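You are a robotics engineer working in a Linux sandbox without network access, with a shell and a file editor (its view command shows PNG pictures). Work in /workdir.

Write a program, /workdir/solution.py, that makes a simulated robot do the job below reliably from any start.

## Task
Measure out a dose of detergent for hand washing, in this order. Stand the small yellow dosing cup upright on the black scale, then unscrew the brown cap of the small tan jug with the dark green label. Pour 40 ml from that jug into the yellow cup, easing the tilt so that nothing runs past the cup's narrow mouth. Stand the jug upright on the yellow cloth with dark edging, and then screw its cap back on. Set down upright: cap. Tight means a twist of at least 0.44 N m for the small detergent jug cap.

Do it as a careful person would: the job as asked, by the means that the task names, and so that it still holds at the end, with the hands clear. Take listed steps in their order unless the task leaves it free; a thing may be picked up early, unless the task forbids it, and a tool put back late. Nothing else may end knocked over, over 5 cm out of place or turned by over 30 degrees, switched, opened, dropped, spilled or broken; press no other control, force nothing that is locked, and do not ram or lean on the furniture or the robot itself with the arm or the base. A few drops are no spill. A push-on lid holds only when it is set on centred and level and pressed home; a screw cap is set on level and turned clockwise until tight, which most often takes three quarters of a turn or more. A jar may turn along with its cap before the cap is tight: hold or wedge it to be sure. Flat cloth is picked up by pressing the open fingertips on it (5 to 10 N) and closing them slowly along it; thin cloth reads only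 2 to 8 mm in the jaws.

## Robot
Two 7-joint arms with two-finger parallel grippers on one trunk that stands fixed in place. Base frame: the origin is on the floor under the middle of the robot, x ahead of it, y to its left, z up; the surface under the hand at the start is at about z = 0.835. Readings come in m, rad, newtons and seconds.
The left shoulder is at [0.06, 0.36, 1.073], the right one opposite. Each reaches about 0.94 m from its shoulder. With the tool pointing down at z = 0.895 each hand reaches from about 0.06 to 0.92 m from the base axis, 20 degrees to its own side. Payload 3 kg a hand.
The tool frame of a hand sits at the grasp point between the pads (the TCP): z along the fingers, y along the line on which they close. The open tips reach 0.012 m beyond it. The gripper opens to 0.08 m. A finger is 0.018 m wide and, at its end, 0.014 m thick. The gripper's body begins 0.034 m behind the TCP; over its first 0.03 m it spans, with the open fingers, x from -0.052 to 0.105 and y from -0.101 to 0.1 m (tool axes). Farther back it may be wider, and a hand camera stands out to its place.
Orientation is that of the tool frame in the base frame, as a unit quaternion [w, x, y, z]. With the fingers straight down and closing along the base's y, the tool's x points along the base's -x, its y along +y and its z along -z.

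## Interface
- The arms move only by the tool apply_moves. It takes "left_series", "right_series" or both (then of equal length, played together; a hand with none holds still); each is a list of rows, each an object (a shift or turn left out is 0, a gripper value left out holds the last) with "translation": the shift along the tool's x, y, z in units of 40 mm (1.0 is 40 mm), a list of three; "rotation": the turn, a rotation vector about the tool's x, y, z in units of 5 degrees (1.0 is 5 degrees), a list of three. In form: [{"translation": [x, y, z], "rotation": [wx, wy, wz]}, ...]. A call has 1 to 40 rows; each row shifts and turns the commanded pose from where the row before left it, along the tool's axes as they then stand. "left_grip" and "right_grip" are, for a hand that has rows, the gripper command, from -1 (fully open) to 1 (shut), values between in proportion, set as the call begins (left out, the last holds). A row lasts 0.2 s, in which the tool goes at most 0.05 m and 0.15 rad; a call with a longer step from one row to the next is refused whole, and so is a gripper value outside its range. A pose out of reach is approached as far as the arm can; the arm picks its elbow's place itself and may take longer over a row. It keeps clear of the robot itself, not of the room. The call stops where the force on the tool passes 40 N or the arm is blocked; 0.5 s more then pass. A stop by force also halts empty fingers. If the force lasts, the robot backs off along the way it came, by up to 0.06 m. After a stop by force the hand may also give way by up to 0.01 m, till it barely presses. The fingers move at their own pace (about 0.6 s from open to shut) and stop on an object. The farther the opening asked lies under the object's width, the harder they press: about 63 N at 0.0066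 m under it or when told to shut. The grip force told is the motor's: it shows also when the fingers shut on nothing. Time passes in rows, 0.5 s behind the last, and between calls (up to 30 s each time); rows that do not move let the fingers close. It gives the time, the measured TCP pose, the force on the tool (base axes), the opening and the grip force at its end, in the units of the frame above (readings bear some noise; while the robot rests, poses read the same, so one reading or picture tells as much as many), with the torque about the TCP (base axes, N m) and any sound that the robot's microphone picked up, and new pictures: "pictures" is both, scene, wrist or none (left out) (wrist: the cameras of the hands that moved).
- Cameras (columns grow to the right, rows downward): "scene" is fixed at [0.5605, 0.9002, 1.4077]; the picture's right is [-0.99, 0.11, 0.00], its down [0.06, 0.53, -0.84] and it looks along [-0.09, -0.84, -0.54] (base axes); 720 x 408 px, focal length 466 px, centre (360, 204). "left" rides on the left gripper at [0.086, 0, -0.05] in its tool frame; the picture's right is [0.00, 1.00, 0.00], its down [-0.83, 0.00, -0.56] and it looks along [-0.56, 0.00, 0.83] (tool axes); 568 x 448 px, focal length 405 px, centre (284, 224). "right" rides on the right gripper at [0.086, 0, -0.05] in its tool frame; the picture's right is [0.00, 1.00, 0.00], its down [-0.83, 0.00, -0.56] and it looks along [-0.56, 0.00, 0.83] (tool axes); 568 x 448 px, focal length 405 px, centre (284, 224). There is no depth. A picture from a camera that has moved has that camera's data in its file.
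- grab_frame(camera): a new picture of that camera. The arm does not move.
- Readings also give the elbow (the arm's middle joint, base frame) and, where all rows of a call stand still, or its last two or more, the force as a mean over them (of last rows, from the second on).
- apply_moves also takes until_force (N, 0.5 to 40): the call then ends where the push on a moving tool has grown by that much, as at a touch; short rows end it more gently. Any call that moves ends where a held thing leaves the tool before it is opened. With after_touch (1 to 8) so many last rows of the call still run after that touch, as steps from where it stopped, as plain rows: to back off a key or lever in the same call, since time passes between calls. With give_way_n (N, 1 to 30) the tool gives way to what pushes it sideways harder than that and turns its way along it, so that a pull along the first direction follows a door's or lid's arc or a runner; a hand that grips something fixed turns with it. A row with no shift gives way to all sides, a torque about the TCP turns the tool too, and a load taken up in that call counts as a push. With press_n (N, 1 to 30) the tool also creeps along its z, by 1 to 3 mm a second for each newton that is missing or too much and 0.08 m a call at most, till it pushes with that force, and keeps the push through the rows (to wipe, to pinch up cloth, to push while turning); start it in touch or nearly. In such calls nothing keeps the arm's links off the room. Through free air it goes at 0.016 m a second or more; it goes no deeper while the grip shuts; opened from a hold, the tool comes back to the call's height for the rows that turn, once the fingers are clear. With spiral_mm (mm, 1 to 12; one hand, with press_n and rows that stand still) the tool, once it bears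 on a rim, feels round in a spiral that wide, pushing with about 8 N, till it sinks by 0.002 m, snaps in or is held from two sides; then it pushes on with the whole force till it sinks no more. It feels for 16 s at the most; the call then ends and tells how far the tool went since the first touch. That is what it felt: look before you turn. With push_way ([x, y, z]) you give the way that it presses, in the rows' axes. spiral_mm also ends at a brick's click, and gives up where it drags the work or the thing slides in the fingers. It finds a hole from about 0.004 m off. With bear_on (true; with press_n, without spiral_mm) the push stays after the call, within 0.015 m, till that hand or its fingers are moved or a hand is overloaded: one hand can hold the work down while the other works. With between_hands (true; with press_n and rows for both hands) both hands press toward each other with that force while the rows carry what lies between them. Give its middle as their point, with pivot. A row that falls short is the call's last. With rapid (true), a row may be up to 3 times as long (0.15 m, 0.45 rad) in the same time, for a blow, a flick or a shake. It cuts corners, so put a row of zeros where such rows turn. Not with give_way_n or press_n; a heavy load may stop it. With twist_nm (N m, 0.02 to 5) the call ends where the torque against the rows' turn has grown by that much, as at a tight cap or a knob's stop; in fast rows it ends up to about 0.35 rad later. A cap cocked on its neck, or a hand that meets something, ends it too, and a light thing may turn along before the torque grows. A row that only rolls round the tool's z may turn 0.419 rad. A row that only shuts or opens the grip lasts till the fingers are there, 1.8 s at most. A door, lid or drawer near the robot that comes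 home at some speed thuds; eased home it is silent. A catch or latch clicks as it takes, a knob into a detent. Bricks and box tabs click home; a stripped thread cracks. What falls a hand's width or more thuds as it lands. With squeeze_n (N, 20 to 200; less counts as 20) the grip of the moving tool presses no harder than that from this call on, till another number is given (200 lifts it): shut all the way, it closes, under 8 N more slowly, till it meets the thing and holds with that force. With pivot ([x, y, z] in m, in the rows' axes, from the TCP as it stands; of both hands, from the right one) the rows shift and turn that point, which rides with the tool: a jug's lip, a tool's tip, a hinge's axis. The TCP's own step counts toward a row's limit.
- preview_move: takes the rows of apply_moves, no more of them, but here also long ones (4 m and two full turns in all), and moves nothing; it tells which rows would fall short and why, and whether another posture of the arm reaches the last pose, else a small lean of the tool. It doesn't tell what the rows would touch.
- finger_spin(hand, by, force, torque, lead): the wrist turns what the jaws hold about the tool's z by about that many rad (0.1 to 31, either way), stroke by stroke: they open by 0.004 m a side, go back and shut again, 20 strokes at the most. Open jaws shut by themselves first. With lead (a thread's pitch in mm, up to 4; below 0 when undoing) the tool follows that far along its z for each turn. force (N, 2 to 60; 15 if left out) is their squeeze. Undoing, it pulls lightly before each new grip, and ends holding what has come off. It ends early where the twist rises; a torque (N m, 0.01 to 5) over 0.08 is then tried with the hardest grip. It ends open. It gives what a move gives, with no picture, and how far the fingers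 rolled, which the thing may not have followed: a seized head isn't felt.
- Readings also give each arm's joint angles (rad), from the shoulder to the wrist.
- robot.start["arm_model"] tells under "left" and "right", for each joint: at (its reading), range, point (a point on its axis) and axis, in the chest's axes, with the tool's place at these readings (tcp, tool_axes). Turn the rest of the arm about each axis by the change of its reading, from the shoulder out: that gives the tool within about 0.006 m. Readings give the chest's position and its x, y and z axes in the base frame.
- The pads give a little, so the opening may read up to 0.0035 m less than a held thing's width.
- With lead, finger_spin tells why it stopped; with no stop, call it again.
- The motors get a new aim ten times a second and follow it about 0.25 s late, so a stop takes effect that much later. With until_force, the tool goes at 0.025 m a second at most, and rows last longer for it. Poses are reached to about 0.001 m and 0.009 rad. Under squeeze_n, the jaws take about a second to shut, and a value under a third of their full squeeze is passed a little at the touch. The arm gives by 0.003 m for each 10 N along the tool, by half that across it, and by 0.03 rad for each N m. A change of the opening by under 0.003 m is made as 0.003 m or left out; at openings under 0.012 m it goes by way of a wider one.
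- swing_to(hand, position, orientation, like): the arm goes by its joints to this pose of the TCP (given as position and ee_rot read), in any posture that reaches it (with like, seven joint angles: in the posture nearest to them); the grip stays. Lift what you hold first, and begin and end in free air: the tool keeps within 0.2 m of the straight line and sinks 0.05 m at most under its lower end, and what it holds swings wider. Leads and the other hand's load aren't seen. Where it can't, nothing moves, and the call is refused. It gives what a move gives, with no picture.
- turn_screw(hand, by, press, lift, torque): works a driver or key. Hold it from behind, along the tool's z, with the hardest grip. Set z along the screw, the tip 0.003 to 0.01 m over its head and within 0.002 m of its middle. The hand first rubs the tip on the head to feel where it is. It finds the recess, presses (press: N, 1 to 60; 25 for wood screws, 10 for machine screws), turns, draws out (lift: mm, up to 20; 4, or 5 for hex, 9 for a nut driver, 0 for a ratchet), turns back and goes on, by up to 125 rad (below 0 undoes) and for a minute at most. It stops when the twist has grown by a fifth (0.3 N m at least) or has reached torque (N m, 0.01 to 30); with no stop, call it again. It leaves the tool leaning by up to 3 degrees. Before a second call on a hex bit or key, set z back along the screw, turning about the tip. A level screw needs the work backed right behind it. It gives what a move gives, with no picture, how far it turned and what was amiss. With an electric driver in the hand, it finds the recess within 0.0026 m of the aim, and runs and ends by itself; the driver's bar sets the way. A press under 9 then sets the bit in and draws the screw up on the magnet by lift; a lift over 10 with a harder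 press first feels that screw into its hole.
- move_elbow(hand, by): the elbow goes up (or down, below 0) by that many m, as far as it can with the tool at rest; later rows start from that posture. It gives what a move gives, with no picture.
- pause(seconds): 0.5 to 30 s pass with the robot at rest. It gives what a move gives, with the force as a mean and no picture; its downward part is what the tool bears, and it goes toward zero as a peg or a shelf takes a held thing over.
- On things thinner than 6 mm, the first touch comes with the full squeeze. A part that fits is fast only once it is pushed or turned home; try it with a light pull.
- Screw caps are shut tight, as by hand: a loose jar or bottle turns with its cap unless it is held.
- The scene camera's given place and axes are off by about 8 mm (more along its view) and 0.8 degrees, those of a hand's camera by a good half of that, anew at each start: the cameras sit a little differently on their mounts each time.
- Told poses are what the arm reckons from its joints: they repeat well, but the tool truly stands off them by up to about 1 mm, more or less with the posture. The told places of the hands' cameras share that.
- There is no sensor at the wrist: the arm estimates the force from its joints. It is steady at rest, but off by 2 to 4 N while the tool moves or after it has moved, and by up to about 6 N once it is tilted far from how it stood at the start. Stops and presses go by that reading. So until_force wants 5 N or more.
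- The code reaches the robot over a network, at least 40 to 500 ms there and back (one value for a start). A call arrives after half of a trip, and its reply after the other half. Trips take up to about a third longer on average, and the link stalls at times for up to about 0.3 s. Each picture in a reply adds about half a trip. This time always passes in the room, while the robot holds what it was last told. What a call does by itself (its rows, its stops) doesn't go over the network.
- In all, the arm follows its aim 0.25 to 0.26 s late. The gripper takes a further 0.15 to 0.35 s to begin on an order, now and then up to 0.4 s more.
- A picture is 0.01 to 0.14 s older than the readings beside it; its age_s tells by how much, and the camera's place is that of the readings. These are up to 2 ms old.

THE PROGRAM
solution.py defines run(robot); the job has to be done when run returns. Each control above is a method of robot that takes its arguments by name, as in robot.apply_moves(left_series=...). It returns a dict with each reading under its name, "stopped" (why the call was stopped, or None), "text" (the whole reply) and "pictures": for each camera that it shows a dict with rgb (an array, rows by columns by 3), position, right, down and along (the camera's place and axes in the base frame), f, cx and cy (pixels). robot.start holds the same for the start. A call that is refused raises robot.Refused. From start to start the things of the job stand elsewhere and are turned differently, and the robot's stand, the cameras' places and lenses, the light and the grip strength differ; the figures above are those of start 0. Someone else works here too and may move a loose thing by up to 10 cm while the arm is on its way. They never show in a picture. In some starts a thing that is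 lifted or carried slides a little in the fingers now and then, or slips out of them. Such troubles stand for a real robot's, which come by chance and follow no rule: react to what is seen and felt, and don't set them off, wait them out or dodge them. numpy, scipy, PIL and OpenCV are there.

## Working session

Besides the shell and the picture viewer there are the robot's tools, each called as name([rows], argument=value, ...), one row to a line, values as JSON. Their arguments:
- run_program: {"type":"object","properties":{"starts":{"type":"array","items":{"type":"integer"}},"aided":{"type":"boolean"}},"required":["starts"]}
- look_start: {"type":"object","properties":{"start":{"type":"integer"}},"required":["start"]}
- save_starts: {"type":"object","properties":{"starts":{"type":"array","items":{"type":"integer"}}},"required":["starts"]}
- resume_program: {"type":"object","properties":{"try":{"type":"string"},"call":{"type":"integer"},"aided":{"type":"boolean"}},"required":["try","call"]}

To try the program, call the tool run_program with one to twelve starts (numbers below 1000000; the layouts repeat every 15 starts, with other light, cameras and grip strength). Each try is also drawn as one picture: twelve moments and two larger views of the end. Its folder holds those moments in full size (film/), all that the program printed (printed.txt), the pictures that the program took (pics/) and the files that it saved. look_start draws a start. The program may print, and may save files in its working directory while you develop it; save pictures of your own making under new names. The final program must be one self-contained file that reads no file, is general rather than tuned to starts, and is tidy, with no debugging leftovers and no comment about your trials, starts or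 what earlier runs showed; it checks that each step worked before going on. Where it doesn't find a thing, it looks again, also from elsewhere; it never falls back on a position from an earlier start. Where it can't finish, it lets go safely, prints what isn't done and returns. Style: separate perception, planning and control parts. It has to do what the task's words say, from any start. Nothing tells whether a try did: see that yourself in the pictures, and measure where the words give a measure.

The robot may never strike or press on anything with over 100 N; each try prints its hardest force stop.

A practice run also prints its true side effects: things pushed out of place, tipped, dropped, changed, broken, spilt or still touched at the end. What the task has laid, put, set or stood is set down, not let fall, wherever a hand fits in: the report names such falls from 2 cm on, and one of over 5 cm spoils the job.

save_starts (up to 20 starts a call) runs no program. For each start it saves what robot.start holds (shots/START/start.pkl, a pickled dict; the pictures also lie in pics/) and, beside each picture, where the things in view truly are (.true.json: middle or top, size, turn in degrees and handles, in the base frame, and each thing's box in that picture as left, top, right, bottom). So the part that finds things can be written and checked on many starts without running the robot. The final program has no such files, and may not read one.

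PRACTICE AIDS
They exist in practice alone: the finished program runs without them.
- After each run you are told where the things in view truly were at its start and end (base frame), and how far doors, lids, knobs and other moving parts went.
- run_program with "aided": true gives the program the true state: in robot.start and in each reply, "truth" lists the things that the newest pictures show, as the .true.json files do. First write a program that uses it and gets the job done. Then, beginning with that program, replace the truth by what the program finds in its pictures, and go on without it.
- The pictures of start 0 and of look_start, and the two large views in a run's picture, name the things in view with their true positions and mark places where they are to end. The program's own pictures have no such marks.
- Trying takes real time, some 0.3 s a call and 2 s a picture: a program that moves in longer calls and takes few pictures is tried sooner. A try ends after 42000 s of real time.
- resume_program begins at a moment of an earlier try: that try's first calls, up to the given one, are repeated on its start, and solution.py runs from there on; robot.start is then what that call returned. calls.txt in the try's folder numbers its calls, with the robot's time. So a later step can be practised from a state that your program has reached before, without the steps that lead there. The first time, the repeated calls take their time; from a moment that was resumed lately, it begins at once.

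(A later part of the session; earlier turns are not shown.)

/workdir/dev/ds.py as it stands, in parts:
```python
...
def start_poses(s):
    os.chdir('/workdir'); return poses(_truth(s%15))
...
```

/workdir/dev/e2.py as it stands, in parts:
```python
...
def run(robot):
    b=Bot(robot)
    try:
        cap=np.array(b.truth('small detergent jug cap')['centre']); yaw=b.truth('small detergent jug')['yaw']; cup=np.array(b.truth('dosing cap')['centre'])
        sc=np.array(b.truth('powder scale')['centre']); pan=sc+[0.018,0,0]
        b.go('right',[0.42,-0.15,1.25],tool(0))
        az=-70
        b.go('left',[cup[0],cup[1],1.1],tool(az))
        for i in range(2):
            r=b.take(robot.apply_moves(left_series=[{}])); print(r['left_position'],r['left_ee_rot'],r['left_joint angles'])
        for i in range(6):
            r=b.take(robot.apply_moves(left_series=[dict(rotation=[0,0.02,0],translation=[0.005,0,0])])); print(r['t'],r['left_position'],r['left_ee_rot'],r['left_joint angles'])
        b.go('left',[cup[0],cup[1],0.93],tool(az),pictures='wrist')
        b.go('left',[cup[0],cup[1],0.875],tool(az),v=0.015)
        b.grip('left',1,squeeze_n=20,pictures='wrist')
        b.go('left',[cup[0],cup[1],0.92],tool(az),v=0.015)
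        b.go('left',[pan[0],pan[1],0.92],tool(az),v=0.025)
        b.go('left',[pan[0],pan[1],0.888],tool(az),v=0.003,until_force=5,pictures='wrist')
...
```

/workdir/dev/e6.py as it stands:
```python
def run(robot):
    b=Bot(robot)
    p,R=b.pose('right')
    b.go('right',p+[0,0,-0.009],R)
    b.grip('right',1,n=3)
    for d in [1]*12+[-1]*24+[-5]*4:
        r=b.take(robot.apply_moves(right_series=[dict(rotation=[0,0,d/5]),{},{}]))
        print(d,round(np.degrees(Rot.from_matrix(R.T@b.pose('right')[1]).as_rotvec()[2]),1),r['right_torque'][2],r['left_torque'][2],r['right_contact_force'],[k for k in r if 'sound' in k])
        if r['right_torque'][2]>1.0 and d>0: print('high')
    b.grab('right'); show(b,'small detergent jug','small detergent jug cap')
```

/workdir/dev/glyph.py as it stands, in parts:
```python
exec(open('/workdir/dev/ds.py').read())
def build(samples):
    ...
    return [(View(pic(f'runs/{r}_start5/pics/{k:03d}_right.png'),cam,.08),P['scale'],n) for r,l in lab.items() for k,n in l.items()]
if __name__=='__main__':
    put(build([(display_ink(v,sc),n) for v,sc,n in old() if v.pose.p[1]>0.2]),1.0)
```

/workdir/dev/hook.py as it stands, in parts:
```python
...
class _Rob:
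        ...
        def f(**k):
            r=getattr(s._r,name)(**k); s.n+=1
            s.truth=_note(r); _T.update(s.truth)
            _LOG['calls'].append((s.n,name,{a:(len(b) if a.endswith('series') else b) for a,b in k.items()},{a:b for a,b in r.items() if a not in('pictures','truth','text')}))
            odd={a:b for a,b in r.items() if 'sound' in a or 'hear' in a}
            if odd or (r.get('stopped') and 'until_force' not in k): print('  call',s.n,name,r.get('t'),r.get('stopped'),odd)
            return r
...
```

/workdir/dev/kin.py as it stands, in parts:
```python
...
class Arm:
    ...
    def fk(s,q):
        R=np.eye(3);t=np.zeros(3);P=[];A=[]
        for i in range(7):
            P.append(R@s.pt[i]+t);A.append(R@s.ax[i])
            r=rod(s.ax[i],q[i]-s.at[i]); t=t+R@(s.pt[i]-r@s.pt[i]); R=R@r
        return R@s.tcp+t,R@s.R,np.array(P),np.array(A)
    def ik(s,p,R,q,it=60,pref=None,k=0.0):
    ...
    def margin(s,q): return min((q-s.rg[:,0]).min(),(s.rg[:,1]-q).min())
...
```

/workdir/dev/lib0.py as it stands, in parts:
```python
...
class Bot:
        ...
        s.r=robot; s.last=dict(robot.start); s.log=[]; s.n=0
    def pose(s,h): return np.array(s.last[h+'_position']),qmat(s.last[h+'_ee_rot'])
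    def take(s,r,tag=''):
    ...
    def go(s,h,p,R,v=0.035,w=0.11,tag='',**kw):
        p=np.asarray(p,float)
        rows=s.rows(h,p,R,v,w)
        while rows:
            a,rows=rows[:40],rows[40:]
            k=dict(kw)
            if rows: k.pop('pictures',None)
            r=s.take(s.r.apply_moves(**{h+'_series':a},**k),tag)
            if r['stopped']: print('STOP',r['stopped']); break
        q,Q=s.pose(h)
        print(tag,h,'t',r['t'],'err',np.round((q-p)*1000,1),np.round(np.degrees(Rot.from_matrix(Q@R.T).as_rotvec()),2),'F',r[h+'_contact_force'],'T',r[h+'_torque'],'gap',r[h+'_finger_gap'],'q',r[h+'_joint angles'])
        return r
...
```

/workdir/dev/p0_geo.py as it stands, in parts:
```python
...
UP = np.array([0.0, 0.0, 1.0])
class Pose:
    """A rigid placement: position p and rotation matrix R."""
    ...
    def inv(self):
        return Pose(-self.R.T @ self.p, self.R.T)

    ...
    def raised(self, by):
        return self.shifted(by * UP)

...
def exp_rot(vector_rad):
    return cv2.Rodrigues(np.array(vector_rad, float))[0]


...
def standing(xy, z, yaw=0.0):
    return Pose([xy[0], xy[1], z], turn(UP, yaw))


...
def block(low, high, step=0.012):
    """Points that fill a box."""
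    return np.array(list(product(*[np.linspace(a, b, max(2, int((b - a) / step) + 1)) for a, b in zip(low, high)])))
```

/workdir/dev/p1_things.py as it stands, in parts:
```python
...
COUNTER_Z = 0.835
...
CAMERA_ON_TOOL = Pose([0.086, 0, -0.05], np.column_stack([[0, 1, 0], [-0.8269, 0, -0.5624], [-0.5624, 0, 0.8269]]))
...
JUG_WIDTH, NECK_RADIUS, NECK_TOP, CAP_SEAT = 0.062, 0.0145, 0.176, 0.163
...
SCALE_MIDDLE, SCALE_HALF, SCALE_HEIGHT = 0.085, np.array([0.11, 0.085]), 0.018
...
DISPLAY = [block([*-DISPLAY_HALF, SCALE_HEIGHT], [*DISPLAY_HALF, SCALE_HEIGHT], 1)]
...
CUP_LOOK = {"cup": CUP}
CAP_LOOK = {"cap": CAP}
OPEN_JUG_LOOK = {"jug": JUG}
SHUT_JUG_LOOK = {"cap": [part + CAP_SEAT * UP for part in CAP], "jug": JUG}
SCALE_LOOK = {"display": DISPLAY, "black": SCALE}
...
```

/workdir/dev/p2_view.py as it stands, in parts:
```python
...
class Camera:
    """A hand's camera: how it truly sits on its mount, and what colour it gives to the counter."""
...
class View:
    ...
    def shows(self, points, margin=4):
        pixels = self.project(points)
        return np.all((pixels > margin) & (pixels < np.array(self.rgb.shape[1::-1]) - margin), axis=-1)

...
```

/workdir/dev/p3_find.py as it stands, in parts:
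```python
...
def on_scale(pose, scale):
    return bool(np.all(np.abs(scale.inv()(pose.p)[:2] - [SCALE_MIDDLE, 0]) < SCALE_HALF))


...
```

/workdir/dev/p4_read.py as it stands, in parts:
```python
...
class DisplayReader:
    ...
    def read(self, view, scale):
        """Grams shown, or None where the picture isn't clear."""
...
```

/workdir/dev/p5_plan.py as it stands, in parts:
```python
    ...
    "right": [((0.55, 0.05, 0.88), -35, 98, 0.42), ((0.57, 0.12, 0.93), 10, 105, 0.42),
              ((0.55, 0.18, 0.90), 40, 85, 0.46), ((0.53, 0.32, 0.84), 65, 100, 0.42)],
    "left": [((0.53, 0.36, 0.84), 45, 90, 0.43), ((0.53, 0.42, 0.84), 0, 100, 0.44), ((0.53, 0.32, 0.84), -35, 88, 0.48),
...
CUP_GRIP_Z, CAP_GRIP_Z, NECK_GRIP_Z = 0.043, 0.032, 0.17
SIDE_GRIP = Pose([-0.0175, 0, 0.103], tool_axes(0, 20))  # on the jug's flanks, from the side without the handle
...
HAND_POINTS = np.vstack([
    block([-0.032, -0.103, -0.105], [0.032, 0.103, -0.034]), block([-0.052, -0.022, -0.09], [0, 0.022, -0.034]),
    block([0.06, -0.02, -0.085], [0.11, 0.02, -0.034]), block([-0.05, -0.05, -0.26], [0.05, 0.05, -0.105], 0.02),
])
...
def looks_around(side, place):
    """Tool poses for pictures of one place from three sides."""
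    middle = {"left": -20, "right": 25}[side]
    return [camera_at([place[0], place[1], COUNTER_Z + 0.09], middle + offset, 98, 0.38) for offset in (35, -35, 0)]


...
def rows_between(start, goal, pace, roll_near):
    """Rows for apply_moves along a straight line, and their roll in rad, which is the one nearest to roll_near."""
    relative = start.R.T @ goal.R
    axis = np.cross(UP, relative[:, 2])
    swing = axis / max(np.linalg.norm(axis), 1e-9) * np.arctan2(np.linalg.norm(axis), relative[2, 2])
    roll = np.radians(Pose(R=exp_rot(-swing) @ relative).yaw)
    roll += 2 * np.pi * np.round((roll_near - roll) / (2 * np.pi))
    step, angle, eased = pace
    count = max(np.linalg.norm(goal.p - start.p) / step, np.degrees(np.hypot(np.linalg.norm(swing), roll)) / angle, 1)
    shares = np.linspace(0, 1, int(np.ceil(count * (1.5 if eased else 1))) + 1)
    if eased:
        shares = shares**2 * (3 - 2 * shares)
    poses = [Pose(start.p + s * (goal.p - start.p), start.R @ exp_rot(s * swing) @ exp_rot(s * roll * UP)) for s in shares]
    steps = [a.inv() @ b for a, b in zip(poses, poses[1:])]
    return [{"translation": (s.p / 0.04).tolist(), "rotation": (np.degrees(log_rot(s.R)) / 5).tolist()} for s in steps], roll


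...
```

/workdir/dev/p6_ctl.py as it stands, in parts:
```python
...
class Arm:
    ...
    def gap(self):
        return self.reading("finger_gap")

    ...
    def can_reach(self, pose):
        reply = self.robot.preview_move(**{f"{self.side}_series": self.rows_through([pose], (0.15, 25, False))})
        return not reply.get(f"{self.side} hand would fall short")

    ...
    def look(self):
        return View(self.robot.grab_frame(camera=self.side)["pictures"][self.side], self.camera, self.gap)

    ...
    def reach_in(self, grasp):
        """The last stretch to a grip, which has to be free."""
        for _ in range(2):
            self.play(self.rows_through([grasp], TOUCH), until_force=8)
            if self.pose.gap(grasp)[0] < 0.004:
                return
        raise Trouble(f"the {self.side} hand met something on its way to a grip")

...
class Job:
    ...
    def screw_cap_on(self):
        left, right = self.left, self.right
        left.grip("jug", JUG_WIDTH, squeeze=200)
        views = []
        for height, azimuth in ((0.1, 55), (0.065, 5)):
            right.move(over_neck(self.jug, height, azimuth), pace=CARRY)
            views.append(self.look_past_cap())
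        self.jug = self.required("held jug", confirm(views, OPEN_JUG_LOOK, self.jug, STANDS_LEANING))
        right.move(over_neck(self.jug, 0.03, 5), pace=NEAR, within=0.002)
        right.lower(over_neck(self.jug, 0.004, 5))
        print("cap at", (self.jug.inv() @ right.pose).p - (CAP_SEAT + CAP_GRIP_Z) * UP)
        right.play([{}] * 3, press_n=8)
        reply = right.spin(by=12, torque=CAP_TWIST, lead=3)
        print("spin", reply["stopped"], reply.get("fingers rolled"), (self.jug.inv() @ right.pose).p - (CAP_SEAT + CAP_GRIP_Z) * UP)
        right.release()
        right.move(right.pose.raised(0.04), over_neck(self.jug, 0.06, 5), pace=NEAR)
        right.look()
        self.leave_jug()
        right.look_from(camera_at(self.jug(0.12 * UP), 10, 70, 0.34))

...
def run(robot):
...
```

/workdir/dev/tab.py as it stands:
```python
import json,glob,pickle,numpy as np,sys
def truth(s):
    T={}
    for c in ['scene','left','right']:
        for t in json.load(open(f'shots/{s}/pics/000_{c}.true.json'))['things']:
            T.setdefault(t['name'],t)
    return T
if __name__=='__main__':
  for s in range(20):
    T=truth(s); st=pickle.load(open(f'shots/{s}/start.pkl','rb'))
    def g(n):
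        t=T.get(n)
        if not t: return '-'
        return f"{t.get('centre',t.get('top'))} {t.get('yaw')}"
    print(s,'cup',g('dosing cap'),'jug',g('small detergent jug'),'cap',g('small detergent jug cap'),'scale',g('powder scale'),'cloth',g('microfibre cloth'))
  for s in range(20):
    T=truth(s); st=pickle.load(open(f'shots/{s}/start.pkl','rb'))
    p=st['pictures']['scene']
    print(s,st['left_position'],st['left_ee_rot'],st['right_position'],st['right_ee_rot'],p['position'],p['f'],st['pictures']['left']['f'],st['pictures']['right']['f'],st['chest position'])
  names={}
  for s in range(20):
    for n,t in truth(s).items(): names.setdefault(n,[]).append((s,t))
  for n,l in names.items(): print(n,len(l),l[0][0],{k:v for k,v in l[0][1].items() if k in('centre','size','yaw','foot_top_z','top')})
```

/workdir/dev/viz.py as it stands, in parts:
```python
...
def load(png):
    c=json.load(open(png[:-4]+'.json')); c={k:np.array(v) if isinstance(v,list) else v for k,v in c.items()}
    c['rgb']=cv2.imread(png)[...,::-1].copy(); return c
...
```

```bash
cd /workdir/dev; cat > mock.py <<'EOF'
# offline logic/reach check with a kinematic stand-in for the robot
import sys
import kin as K
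exec(open('/workdir/dev/ds.py').read())
class Refused(Exception): pass
class Mock:
    Refused=Refused
    def __init__(s,n,verbose=False):
        s.o=start_poses(n); s.o['cap']=s.o['jug'].raised(CAP_SEAT); s.capon=True; s.verbose=verbose
        st=pickle.load(open(f'/workdir/shots/{n}/start.pkl','rb'))
        s.k={h:K.Arm(h) for h in('left','right')}; s.q={h:np.array(st[h+'_joint angles']) for h in s.k}
        s.P={h:Pose(st[h+'_position'],Rotation.from_quat(np.roll(st[h+'_ee_rot'],-1)).as_matrix()) for h in s.k}
        for h in s.k: s.q[h],_=s.k[h].ik(s.P[h].p,s.P[h].R,s.q[h])
        s.gap={h:0.08 for h in s.k}; s.held={h:None for h in s.k}; s.t=0; s.n=0; s.ml=0; s.onset=76; s.minmargin={h:9 for h in s.k}; s.hook=None; s.minhand=9
        s.start=s.reply(None)
    def reply(s,stopped,**k):
        r={'t':round(s.t,1),'stopped':stopped,'text':'',**k}
        for h in s.k:
            r[h+'_position']=s.P[h].p.copy(); r[h+'_ee_rot']=np.roll(Rotation.from_matrix(s.P[h].R).as_quat(),1); r[h+'_finger_gap']=s.gap[h]; r[h+'_joint angles']=s.q[h].copy()
            r[h+'_contact_force']=r[h+'_mean force']=r[h+'_torque']=np.zeros(3)
        return r
    def support(s,p):
        if on_scale(p,s.o['scale']): return COUNTER_Z+SCALE_HEIGHT
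        return COUNTER_Z+0.01*(np.linalg.norm((p.p-s.o['cloth'].p)[:2])<0.06)
    def tick(s,dt):
        s.t+=dt
        if not s.capon and s.o['jug'].lean>30:
            ex=s.o['jug'].lean-s.onset-s.ml/14
            if ex>0: s.ml+=dt*ex*7
    def carry(s,h):
        if s.held[h]:
            n,rel=s.held[h]; s.o[n]=s.P[h]@rel
            if s.capon and n=='jug': s.o['cap']=s.o['jug']@Pose(CAP_SEAT*UP)
    def step(s,h,P,q):
        pref=np.array([q[0],0.2,0,1.6,0,1.4,-0.785])
        return s.k[h].ik(P.p,P.R,q,it=25,pref=pref,k=0.04)
    def preview_move(s,**k):
        h='left' if 'left_series' in k else 'right'; P,q=s.P[h],s.q[h]
        for r in k[h+'_series']:
            P=P@Pose(np.array(r.get('translation',[0,0,0]))*0.04,exp_rot(np.radians(r.get('rotation',[0,0,0]))*5)); q,e=s.step(h,P,q)
        return {h+' hand would fall short':e>2e-3}
    def setgrip(s,h,g):
        if g>0.9 and not s.held[h]:
            P=s.P[h]; s.gap[h]=0.0
            for n,pt,w,tol in(('cup',CUP_GRIP_Z*UP,.0543,.02),('cap',CAP_GRIP_Z*UP,.0296,.012),('jug',SIDE_GRIP.p,.0608,.025),('jug',.17*UP,.029,.01)):
                if np.linalg.norm(s.o[n](pt)-P.p)<tol:
                    if n=='cap' and s.capon and not s.held['left' if h=='right' else 'right']: n='jug'
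                    s.gap[h]=w; s.held[h]=(n,P.inv()@s.o[n]); break
        elif g<0.9:
            s.gap[h]=0.04*(1-g)
            if s.held[h]:
                n=s.held[h][0]; s.held[h]=None
                if not(n=='cap' and s.capon):
                    p=s.o[n]; z=s.support(p)
                    if p.p[2]-z>0.01: print('   MOCK dropped',n,round(p.p[2]-z,3))
                    s.o[n]=standing(p.p,z,p.yaw)
                    if s.capon: s.o['cap']=s.o['jug']@Pose(CAP_SEAT*UP)
    def apply_moves(s,**k):
        s.n+=1
        if s.hook: s.hook(s)
        stopped=None
        for h in s.k:
            rows=k.get(h+'_series')
            if not rows: continue
            if len(rows)>40: raise Refused('rows')
            if h+'_grip' in k: s.setgrip(h,k[h+'_grip'])
            P=s.P[h]
            for r in rows:
                tr,ro=np.array(r.get('translation',[0,0,0]))*0.04,np.radians(r.get('rotation',[0,0,0]))*5
                if np.linalg.norm(tr)>0.0501 or np.linalg.norm(ro)>0.1501: print('   MOCK long row'); raise Refused('long row')
                P=P@Pose(tr,exp_rot(ro)); s.q[h],e=s.step(h,P,s.q[h]); s.minmargin[h]=min(s.minmargin[h],s.k[h].margin(s.q[h]))
                s.P[h]=P if e<2e-3 else Pose(*s.k[h].fk(s.q[h])[:2]); s.carry(h); s.tick(0.2)
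                a,b=(s.P[x](HAND_POINTS[::7]) for x in s.k); d=cKDTree(a).query(b)[0].min()
                if d<0.02 and d<s.minhand: print('   MOCK hands near',round(d,3),where())
                s.minhand=min(s.minhand,d)
                if s.held[h] and not(s.held[h][0]=='cap' and s.capon):
                    n=s.held[h][0]; p=s.o[n]; z=s.support(p)
                    if n=='cap' and np.linalg.norm((p.p-s.o['jug'](CAP_SEAT*UP))[:2])<0.01 and p.p[2]>0.9: z=s.o['jug'].p[2]+CAP_SEAT+0.0034
                    if p.p[2]<z-0.0005 and p.lean<15 and (P.R@tr)[2]<0:
                        if 'until_force' not in k: print('   MOCK rammed',n,where())
                        s.P[h]=s.P[h].raised(z-p.p[2]); s.carry(h); stopped='force'; break
            if e>2e-3: print('   MOCK short',h,round(e,3),P.p.round(2),s.q[h].round(1),where())
        s.tick(0.7)
        return s.reply(stopped)
    def pause(s,seconds): s.tick(seconds); return s.reply(None)
    def finger_spin(s,hand,by,**k):
        s.tick(15)
        if by<0:
            s.capon=False; s.P[hand]=s.P[hand].raised(0.0034)@Pose(R=exp_rot((-3.3-s.q[hand][6])*UP)); s.q[hand][6]=-3.3; s.o['cap']=s.o['cap'].raised(0.0034); s.held[hand]=('cap',s.P[hand].inv()@s.o['cap'])
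            return s.reply('it has come off its thread and is still held',**{'fingers rolled':-7.2})
        s.capon=True; s.held[hand]=None; s.gap[hand]=0.038; s.o['cap']=s.o['jug']@Pose(CAP_SEAT*UP); s.P[hand]=s.P[hand].raised(-0.003)
        return s.reply('the twist at the wrist rose to the torque asked for',**{'fingers rolled':5.4})
    def grab_frame(s,camera):
        s.tick(0.5); C=s.P[camera]@CAMERA_ON_TOOL
        return {'pictures':{camera:dict(rgb=np.zeros((448,568,3),np.uint8),f=405,cx=284,cy=224,position=C.p,right=C.R[:,0],down=C.R[:,1],along=C.R[:,2])}}
import traceback
def where(): return [f'{f.name}:{f.lineno}' for f in traceback.extract_stack() if f.filename.endswith('p7_job.py') or f.filename.endswith('p6_ctl.py') and f.lineno>125][-2:]
def true(look):
    n={id(CUP_LOOK):'cup',id(CAP_LOOK):'cap',id(OPEN_JUG_LOOK):'jug',id(SHUT_JUG_LOOK):'jug',id(SCALE_LOOK):'scale'}[id(look)]
    return n,M.o[n]
def seen(views,look):
    n,t=true(look); pts=t(np.vstack([p for sh in look.values() for p in sh]))
    return max(v.shows(pts).mean() for v in views)
def find(views,look,z,spread,around,radius,**k):
    n,t=true(look)
    return t if seen(views,look)>0.3 and abs(t.p[2]-z)<0.008 and np.abs(t.p[:2]-np.array(around)[:2]).max()<radius and t.lean<10 else None
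def confirm(views,look,pose,spread,*a,**k):
    n,t=true(look); sh=seen(views,look)
    if sh<0.45 and t.gap(pose)[0]<0.015: print('   MOCK little seen',n,round(sh,2),where())
    return t if t.gap(pose)[0]<0.015 else None
def fit(views,look,pose,*a,**k): return true(look)[1],0.8
def find_cloth(views,around,radius):
    c=M.o['cloth']; return standing(c.p+[-.009,.013,0],COUNTER_Z+.01), c(block([-.07,-.04,.01],[.07,.06,.01]))
Camera.calibrate=lambda s,v:True
DisplayReader.__init__=lambda s:None
def _read(s,view,scale):
    s.score=0.95
    return int(round(16+M.ml*1.02)) if view.shows(scale(DISPLAY[0])).all() else None
DisplayReader.read=_read
if __name__=='__main__':
    _p=print
    for n in map(int,sys.argv[1:]):
        M=Mock(n); _p('== start',n)
        print=lambda *a:None if a and a[0] in('pour','back','done','in hand','cap at','spin','final') else _p(*a)
        run(M)
        _p('   end t',round(M.t),'calls',M.n,'ml',round(M.ml,1),'capon',M.capon,'margins',{h:round(v,2) for h,v in M.minmargin.items()},'hands',round(M.minhand,3),'jug-cloth',(M.o['jug'].p-M.o['cloth'].p).round(3))
EOF
python3 - <<'EOF'
import re
p='/workdir/dev/p5_plan.py'; s=open(p).read()
s=s.replace("((0.53, 0.32, 0.84), 65, 100, 0.42)]","((0.50, 0.28, 0.84), 65, 94, 0.42)]")
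open(p,'w').write(s)
EOF
time python3 mock.py 0 1 2 3 4 5 6 7 8 9 10 11 12 13 14 2>&1 | cut -c1-220
```

```text
== start 0
   MOCK short right 0.004 [0.5  0.11 1.26] [0.8 0.7 0.  0.6 0.2 2.1 0.7] ['survey:156', 'overview:148']
   MOCK short right 0.004 [0.5  0.11 1.26] [0.7 0.8 0.1 0.4 0.1 2.2 0.7] ['survey:156', 'overview:148']
   MOCK short right 0.004 [0.5  0.11 1.26] [0.7 0.7 0.1 0.6 0.1 2.1 0.7] ['survey:156', 'overview:148']
   MOCK short left 0.58 [0.47 0.26 1.11] [-1.8 -1.7  0.9  2.4  1.5  2.5  2.1] ['take_jug:269', 'close_in:194']
TROUBLE unscrew the left hand stopped 1 mm and 111 degrees short (None) 71.5 
   end t 73 calls 33 ml 0 capon True margins {'left': np.float64(0.0), 'right': np.float64(0.28)} hands 0.16 jug-cloth [-0.071  0.17   0.   ]
== start 1
   MOCK short right 0.004 [0.5  0.11 1.26] [0.8 0.7 0.  0.6 0.2 2.1 0.7] ['survey:156', 'overview:148']
   MOCK short right 0.004 [0.5  0.11 1.26] [0.7 0.8 0.1 0.4 0.1 2.2 0.7] ['survey:156', 'overview:148']
   MOCK short right 0.004 [0.5  0.11 1.26] [0.7 0.7 0.1 0.6 0.1 2.1 0.7] ['survey:156', 'overview:148']
   MOCK short left 0.526 [0.42 0.31 1.11] [-2.  -1.7  0.7  2.5  1.5  2.6  2.1] ['take_jug:269', 'close_in:194']
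TROUBLE unscrew the left hand stopped 49 mm and 100 degrees short (None) 72.3 
   end t 73 calls 33 ml 0 capon True margins {'left': np.float64(0.0), 'right': np.float64(0.28)} hands 0.183 jug-cloth [-0.071  0.17   0.   ]
== start 2
   MOCK short right 0.004 [0.5  0.11 1.26] [0.8 0.7 0.  0.6 0.2 2.1 0.7] ['survey:156', 'overview:148']
   MOCK short right 0.004 [0.5  0.11 1.26] [0.7 0.8 0.1 0.4 0.1 2.2 0.7] ['survey:156', 'overview:148']
   MOCK short right 0.004 [0.5  0.11 1.26] [0.7 0.7 0.1 0.6 0.1 2.1 0.7] ['survey:156', 'overview:148']
   MOCK short left 0.373 [0.43 0.25 1.05] [-1.4 -1.7  1.   2.5  1.4  2.1  2.1] ['unscrew:286', 'bring_jug_to:257']
   MOCK short left 0.335 [0.43 0.25 1.06] [-1.4 -1.7  1.   2.6  1.4  2.2  2.1] ['unscrew:286', 'bring_jug_to:257']
TROUBLE unscrew the left hand stopped 16 mm and 135 degrees short (None) 68.0 
   end t 69 calls 30 ml 0 capon True margins {'left': np.float64(0.0), 'right': np.float64(0.28)} hands 0.183 jug-cloth [-0.05   0.112  0.045]
== start 3
   MOCK short right 0.004 [0.5  0.11 1.26] [0.8 0.7 0.  0.6 0.2 2.1 0.7] ['survey:156', 'overview:148']
   MOCK short right 0.004 [0.5  0.11 1.26] [0.7 0.8 0.1 0.4 0.1 2.2 0.7] ['survey:156', 'overview:148']
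   MOCK short right 0.004 [0.5  0.11 1.26] [0.7 0.7 0.1 0.6 0.1 2.1 0.7] ['survey:156', 'overview:148']
   MOCK short left 0.414 [0.53 0.2  1.05] [-1.6 -1.7  1.   2.2  1.5  2.1  2.1] ['unscrew:286', 'bring_jug_to:257']
   MOCK short left 0.335 [0.53 0.2  1.06] [-1.6 -1.7  1.   2.2  1.5  2.1  2.1] ['unscrew:286', 'bring_jug_to:257']
TROUBLE unscrew the left hand stopped 16 mm and 143 degrees short (None) 67.6 
   end t 69 calls 30 ml 0 capon True margins {'left': np.float64(0.0), 'right': np.float64(0.28)} hands 0.173 jug-cloth [-0.064  0.153  0.037]
== start 4
   MOCK short right 0.004 [0.5  0.11 1.26] [0.8 0.7 0.  0.6 0.2 2.1 0.7] ['survey:156', 'overview:148']
   MOCK short right 0.004 [0.5  0.11 1.26] [0.7 0.8 0.1 0.4 0.1 2.2 0.7] ['survey:156', 'overview:148']
   MOCK short right 0.004 [0.5  0.11 1.26] [0.7 0.7 0.1 0.6 0.1 2.1 0.7] ['survey:156', 'overview:148']
   MOCK short left 0.526 [0.42 0.31 1.11] [-2.  -1.7  0.7  2.5  1.5  2.6  2.1] ['take_jug:269', 'close_in:194']
TROUBLE unscrew the left hand stopped 49 mm and 100 degrees short (None) 70.3 
   end t 71 calls 33 ml 0 capon True margins {'left': np.float64(0.0), 'right': np.float64(0.28)} hands 0.177 jug-cloth [-0.071  0.17   0.   ]
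== start 5
   MOCK short right 0.004 [0.5  0.11 1.26] [0.8 0.7 0.  0.6 0.2 2.1 0.7] ['survey:156', 'overview:148']
   MOCK short right 0.004 [0.5  0.11 1.26] [0.7 0.8 0.1 0.4 0.1 2.2 0.7] ['survey:156', 'overview:148']
   MOCK short right 0.004 [0.5  0.11 1.26] [0.7 0.7 0.1 0.6 0.1 2.1 0.7] ['survey:156', 'overview:148']
   MOCK short left 0.536 [0.47 0.31 1.11] [-2.  -1.7  0.8  2.3  1.5  2.6  2.1] ['take_jug:269', 'close_in:194']
TROUBLE unscrew the left hand stopped 9 mm and 102 degrees short (None) 71.1 
   end t 72 calls 33 ml 0 capon True margins {'left': np.float64(0.0), 'right': np.float64(0.28)} hands 0.183 jug-cloth [-0.071  0.17   0.   ]
== start 6
   MOCK short right 0.004 [0.5  0.11 1.26] [0.8 0.7 0.  0.6 0.2 2.1 0.7] ['survey:156', 'overview:148']
   MOCK short right 0.004 [0.5  0.11 1.26] [0.7 0.8 0.1 0.4 0.1 2.2 0.7] ['survey:156', 'overview:148']
   MOCK short right 0.004 [0.5  0.11 1.26] [0.7 0.7 0.1 0.6 0.1 2.1 0.7] ['survey:156', 'overview:148']
   MOCK short left 0.58 [0.47 0.26 1.11] [-1.8 -1.7  0.9  2.4  1.5  2.5  2.1] ['take_jug:269', 'close_in:194']
TROUBLE unscrew the left hand stopped 1 mm and 111 degrees short (None) 72.5 
   end t 74 calls 33 ml 0 capon True margins {'left': np.float64(0.0), 'right': np.float64(0.28)} hands 0.126 jug-cloth [-0.071  0.17   0.   ]
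== start 7
   MOCK short right 0.004 [0.5  0.11 1.26] [0.8 0.7 0.  0.6 0.2 2.1 0.7] ['survey:156', 'overview:148']
   MOCK short right 0.004 [0.5  0.11 1.26] [0.7 0.8 0.1 0.4 0.1 2.2 0.7] ['survey:156', 'overview:148']
   MOCK short right 0.004 [0.5  0.11 1.26] [0.7 0.7 0.1 0.6 0.1 2.1 0.7] ['survey:156', 'overview:148']
   MOCK hands near 0.014 ['screw_cap_on:423', 'leave_jug:280']
   MOCK hands near 0.011 ['screw_cap_on:423', 'leave_jug:280']
   MOCK hands near 0.009 ['screw_cap_on:423', 'leave_jug:280']
   MOCK hands near 0.005 ['screw_cap_on:423', 'leave_jug:280']
   end t 302 calls 138 ml 39.2 capon True margins {'left': np.float64(0.25), 'right': np.float64(0.28)} hands 0.005 jug-cloth [-0.01   0.016  0.01 ]
== start 8
   MOCK short right 0.004 [0.5  0.11 1.26] [0.8 0.7 0.  0.6 0.2 2.1 0.7] ['survey:156', 'overview:148']
   MOCK short right 0.004 [0.5  0.11 1.26] [0.7 0.8 0.1 0.4 0.1 2.2 0.7] ['survey:156', 'overview:148']
   MOCK short right 0.004 [0.5  0.11 1.26] [0.7 0.7 0.1 0.6 0.1 2.1 0.7] ['survey:156', 'overview:148']
   MOCK short left 0.561 [0.52 0.31 1.11] [-1.9 -1.6  1.   2.2  1.5  2.4  2.1] ['take_jug:269', 'close_in:194']
TROUBLE unscrew the left hand stopped 1 mm and 107 degrees short (None) 74.1 
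   end t 75 calls 33 ml 0 capon True margins {'left': np.float64(0.0), 'right': np.float64(0.28)} hands 0.177 jug-cloth [-0.071  0.17   0.   ]
== start 9
   MOCK short right 0.004 [0.5  0.11 1.26] [0.8 0.7 0.  0.6 0.2 2.1 0.7] ['survey:156', 'overview:148']
   MOCK short right 0.004 [0.5  0.11 1.26] [0.7 0.8 0.1 0.4 0.1 2.2 0.7] ['survey:156', 'overview:148']
   MOCK short right 0.004 [0.5  0.11 1.26] [0.7 0.7 0.1 0.6 0.1 2.1 0.7] ['survey:156', 'overview:148']
   MOCK hands near 0.014 ['screw_cap_on:423', 'leave_jug:280']
   MOCK hands near 0.011 ['screw_cap_on:423', 'leave_jug:280']
   MOCK hands near 0.009 ['screw_cap_on:423', 'leave_jug:280']
   MOCK hands near 0.005 ['screw_cap_on:423', 'leave_jug:280']
   end t 299 calls 138 ml 39.2 capon True margins {'left': np.float64(0.2), 'right': np.float64(0.28)} hands 0.005 jug-cloth [-0.01   0.016  0.01 ]
== start 10
   MOCK short right 0.004 [0.5  0.11 1.26] [0.8 0.7 0.  0.6 0.2 2.1 0.7] ['survey:156', 'overview:148']
   MOCK short right 0.004 [0.5  0.11 1.26] [0.7 0.8 0.1 0.4 0.1 2.2 0.7] ['survey:156', 'overview:148']
   MOCK short right 0.004 [0.5  0.11 1.26] [0.7 0.7 0.1 0.6 0.1 2.1 0.7] ['survey:156', 'overview:148']
   MOCK hands near 0.014 ['screw_cap_on:423', 'leave_jug:280']
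   MOCK hands near 0.011 ['screw_cap_on:423', 'leave_jug:280']
   MOCK hands near 0.009 ['screw_cap_on:423', 'leave_jug:280']
   MOCK hands near 0.005 ['screw_cap_on:423', 'leave_jug:280']
   end t 299 calls 138 ml 39.2 capon True margins {'left': np.float64(0.41), 'right': np.float64(0.28)} hands 0.005 jug-cloth [-0.01   0.016  0.01 ]
== start 11
   MOCK short right 0.004 [0.5  0.11 1.26] [0.8 0.7 0.  0.6 0.2 2.1 0.7] ['survey:156', 'overview:148']
   MOCK short right 0.004 [0.5  0.11 1.26] [0.7 0.8 0.1 0.4 0.1 2.2 0.7] ['survey:156', 'overview:148']
   MOCK short right 0.004 [0.5  0.11 1.26] [0.7 0.7 0.1 0.6 0.1 2.1 0.7] ['survey:156', 'overview:148']
   MOCK hands near 0.014 ['screw_cap_on:423', 'leave_jug:280']
   MOCK hands near 0.011 ['screw_cap_on:423', 'leave_jug:280']
   MOCK hands near 0.009 ['screw_cap_on:423', 'leave_jug:280']
   MOCK hands near 0.005 ['screw_cap_on:423', 'leave_jug:280']
   end t 302 calls 138 ml 39.2 capon True margins {'left': np.float64(0.26), 'right': np.float64(0.28)} hands 0.005 jug-cloth [-0.01   0.016  0.01 ]
== start 12
   MOCK short right 0.004 [0.5  0.11 1.26] [0.8 0.7 0.  0.6 0.2 2.1 0.7] ['survey:156', 'overview:148']
   MOCK short right 0.004 [0.5  0.11 1.26] [0.7 0.8 0.1 0.4 0.1 2.2 0.7] ['survey:156', 'overview:148']
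   MOCK short right 0.004 [0.5  0.11 1.26] [0.7 0.7 0.1 0.6 0.1 2.1 0.7] ['survey:156', 'overview:148']
   MOCK short left 0.396 [0.48 0.2  1.05] [-1.5 -1.7  1.   2.3  1.4  2.1  2.1] ['unscrew:286', 'bring_jug_to:257']
   MOCK short left 0.332 [0.48 0.2  1.06] [-1.5 -1.7  1.   2.3  1.5  2.1  2.1] ['unscrew:286', 'bring_jug_to:257']
TROUBLE unscrew the left hand stopped 21 mm and 139 degrees short (None) 68.4 
   end t 69 calls 30 ml 0 capon True margins {'left': np.float64(0.0), 'right': np.float64(0.28)} hands 0.168 jug-cloth [-0.058  0.136  0.044]
== start 13
   MOCK short right 0.004 [0.5  0.11 1.26] [0.8 0.7 0.  0.6 0.2 2.1 0.7] ['survey:156', 'overview:148']
   MOCK short right 0.004 [0.5  0.11 1.26] [0.7 0.8 0.1 0.4 0.1 2.2 0.7] ['survey:156', 'overview:148']
   MOCK short right 0.004 [0.5  0.11 1.26] [0.7 0.7 0.1 0.6 0.1 2.1 0.7] ['survey:156', 'overview:148']
   MOCK hands near 0.014 ['screw_cap_on:423', 'leave_jug:280']
   MOCK hands near 0.011 ['screw_cap_on:423', 'leave_jug:280']
   MOCK hands near 0.009 ['screw_cap_on:423', 'leave_jug:280']
   MOCK hands near 0.005 ['screw_cap_on:423', 'leave_jug:280']
   end t 305 calls 138 ml 39.2 capon True margins {'left': np.float64(0.24), 'right': np.float64(0.28)} hands 0.005 jug-cloth [-0.01   0.016  0.01 ]
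== start 14
   MOCK short right 0.004 [0.5  0.11 1.26] [0.8 0.7 0.  0.6 0.2 2.1 0.7] ['survey:156', 'overview:148']
   MOCK short right 0.004 [0.5  0.11 1.26] [0.7 0.8 0.1 0.4 0.1 2.2 0.7] ['survey:156', 'overview:148']
   MOCK short right 0.004 [0.5  0.11 1.26] [0.7 0.7 0.1 0.6 0.1 2.1 0.7] ['survey:156', 'overview:148']
   MOCK short left 0.437 [0.48 0.25 1.05] [-1.5 -1.7  1.   2.4  1.4  2.1  2.1] ['unscrew:286', 'bring_jug_to:257']
   MOCK short left 0.187 [0.48 0.25 1.06] [-1.5 -1.7  1.   2.4  1.4  2.1  2.1] ['unscrew:286', 'bring_jug_to:257']
TROUBLE unscrew the left hand stopped 18 mm and 119 degrees short (None) 66.6 
   end t 68 calls 30 ml 0 capon True margins {'left': np.float64(0.0), 'right': np.float64(0.28)} hands 0.183 jug-cloth [-0.055  0.138  0.041]
real	0m30.858s
user	0m30.131s
sys	0m0.195s
```

```bash
cd /workdir/dev; python3 -c "
import pickle,numpy as np
st=pickle.load(open('/workdir/shots/0/start.pkl','rb'))
for h in('left','right'):
    m=st['arm_model'][h]
    for k in m: print(h,k,np.round(m[k],2).tolist())
"
```

```text
left at [-0.19, -0.33, -0.05, 2.19, -0.02, 1.29, -0.24]
left range [[-2.86, 2.86], [-1.73, 1.73], [-2.86, 2.86], [0.1, 3.04], [-2.86, 2.86], [-0.58, 3.12], [-3.65, 2.08]]
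left point [[0.06, 0.36, 0.0], [0.06, 0.36, 0.0], [-0.04, 0.34, 0.3], [0.03, 0.36, 0.33], [0.41, 0.45, 0.3], [0.41, 0.45, 0.3], [0.5, 0.47, 0.19]]
left axis [[0.0, 0.0, -1.0], [-0.19, 0.98, 0.0], [0.32, 0.06, -0.94], [-0.24, 0.97, -0.02], [-0.93, -0.23, 0.28], [-0.23, 0.97, -0.0], [0.0, 0.0, 1.0]]Traceback (most recent call last):
  File "<string>", line 6, in <module>
    for k in m: print(h,k,np.round(m[k],2).tolist())
                          ~~~~~~~~^^^^^^^^
    return _wrapfunc(a, 'round', decimals=decimals, out=out)
    return _wrapit(obj, method, *args, **kwds)
    result = getattr(arr, method)(*args, **kwds)
numpy._core._exceptions._UFuncOutputCastingError: Cannot cast ufunc 'multiply' output from dtype('float64') to dtype('bool') with casting rule 'same_kind'
```

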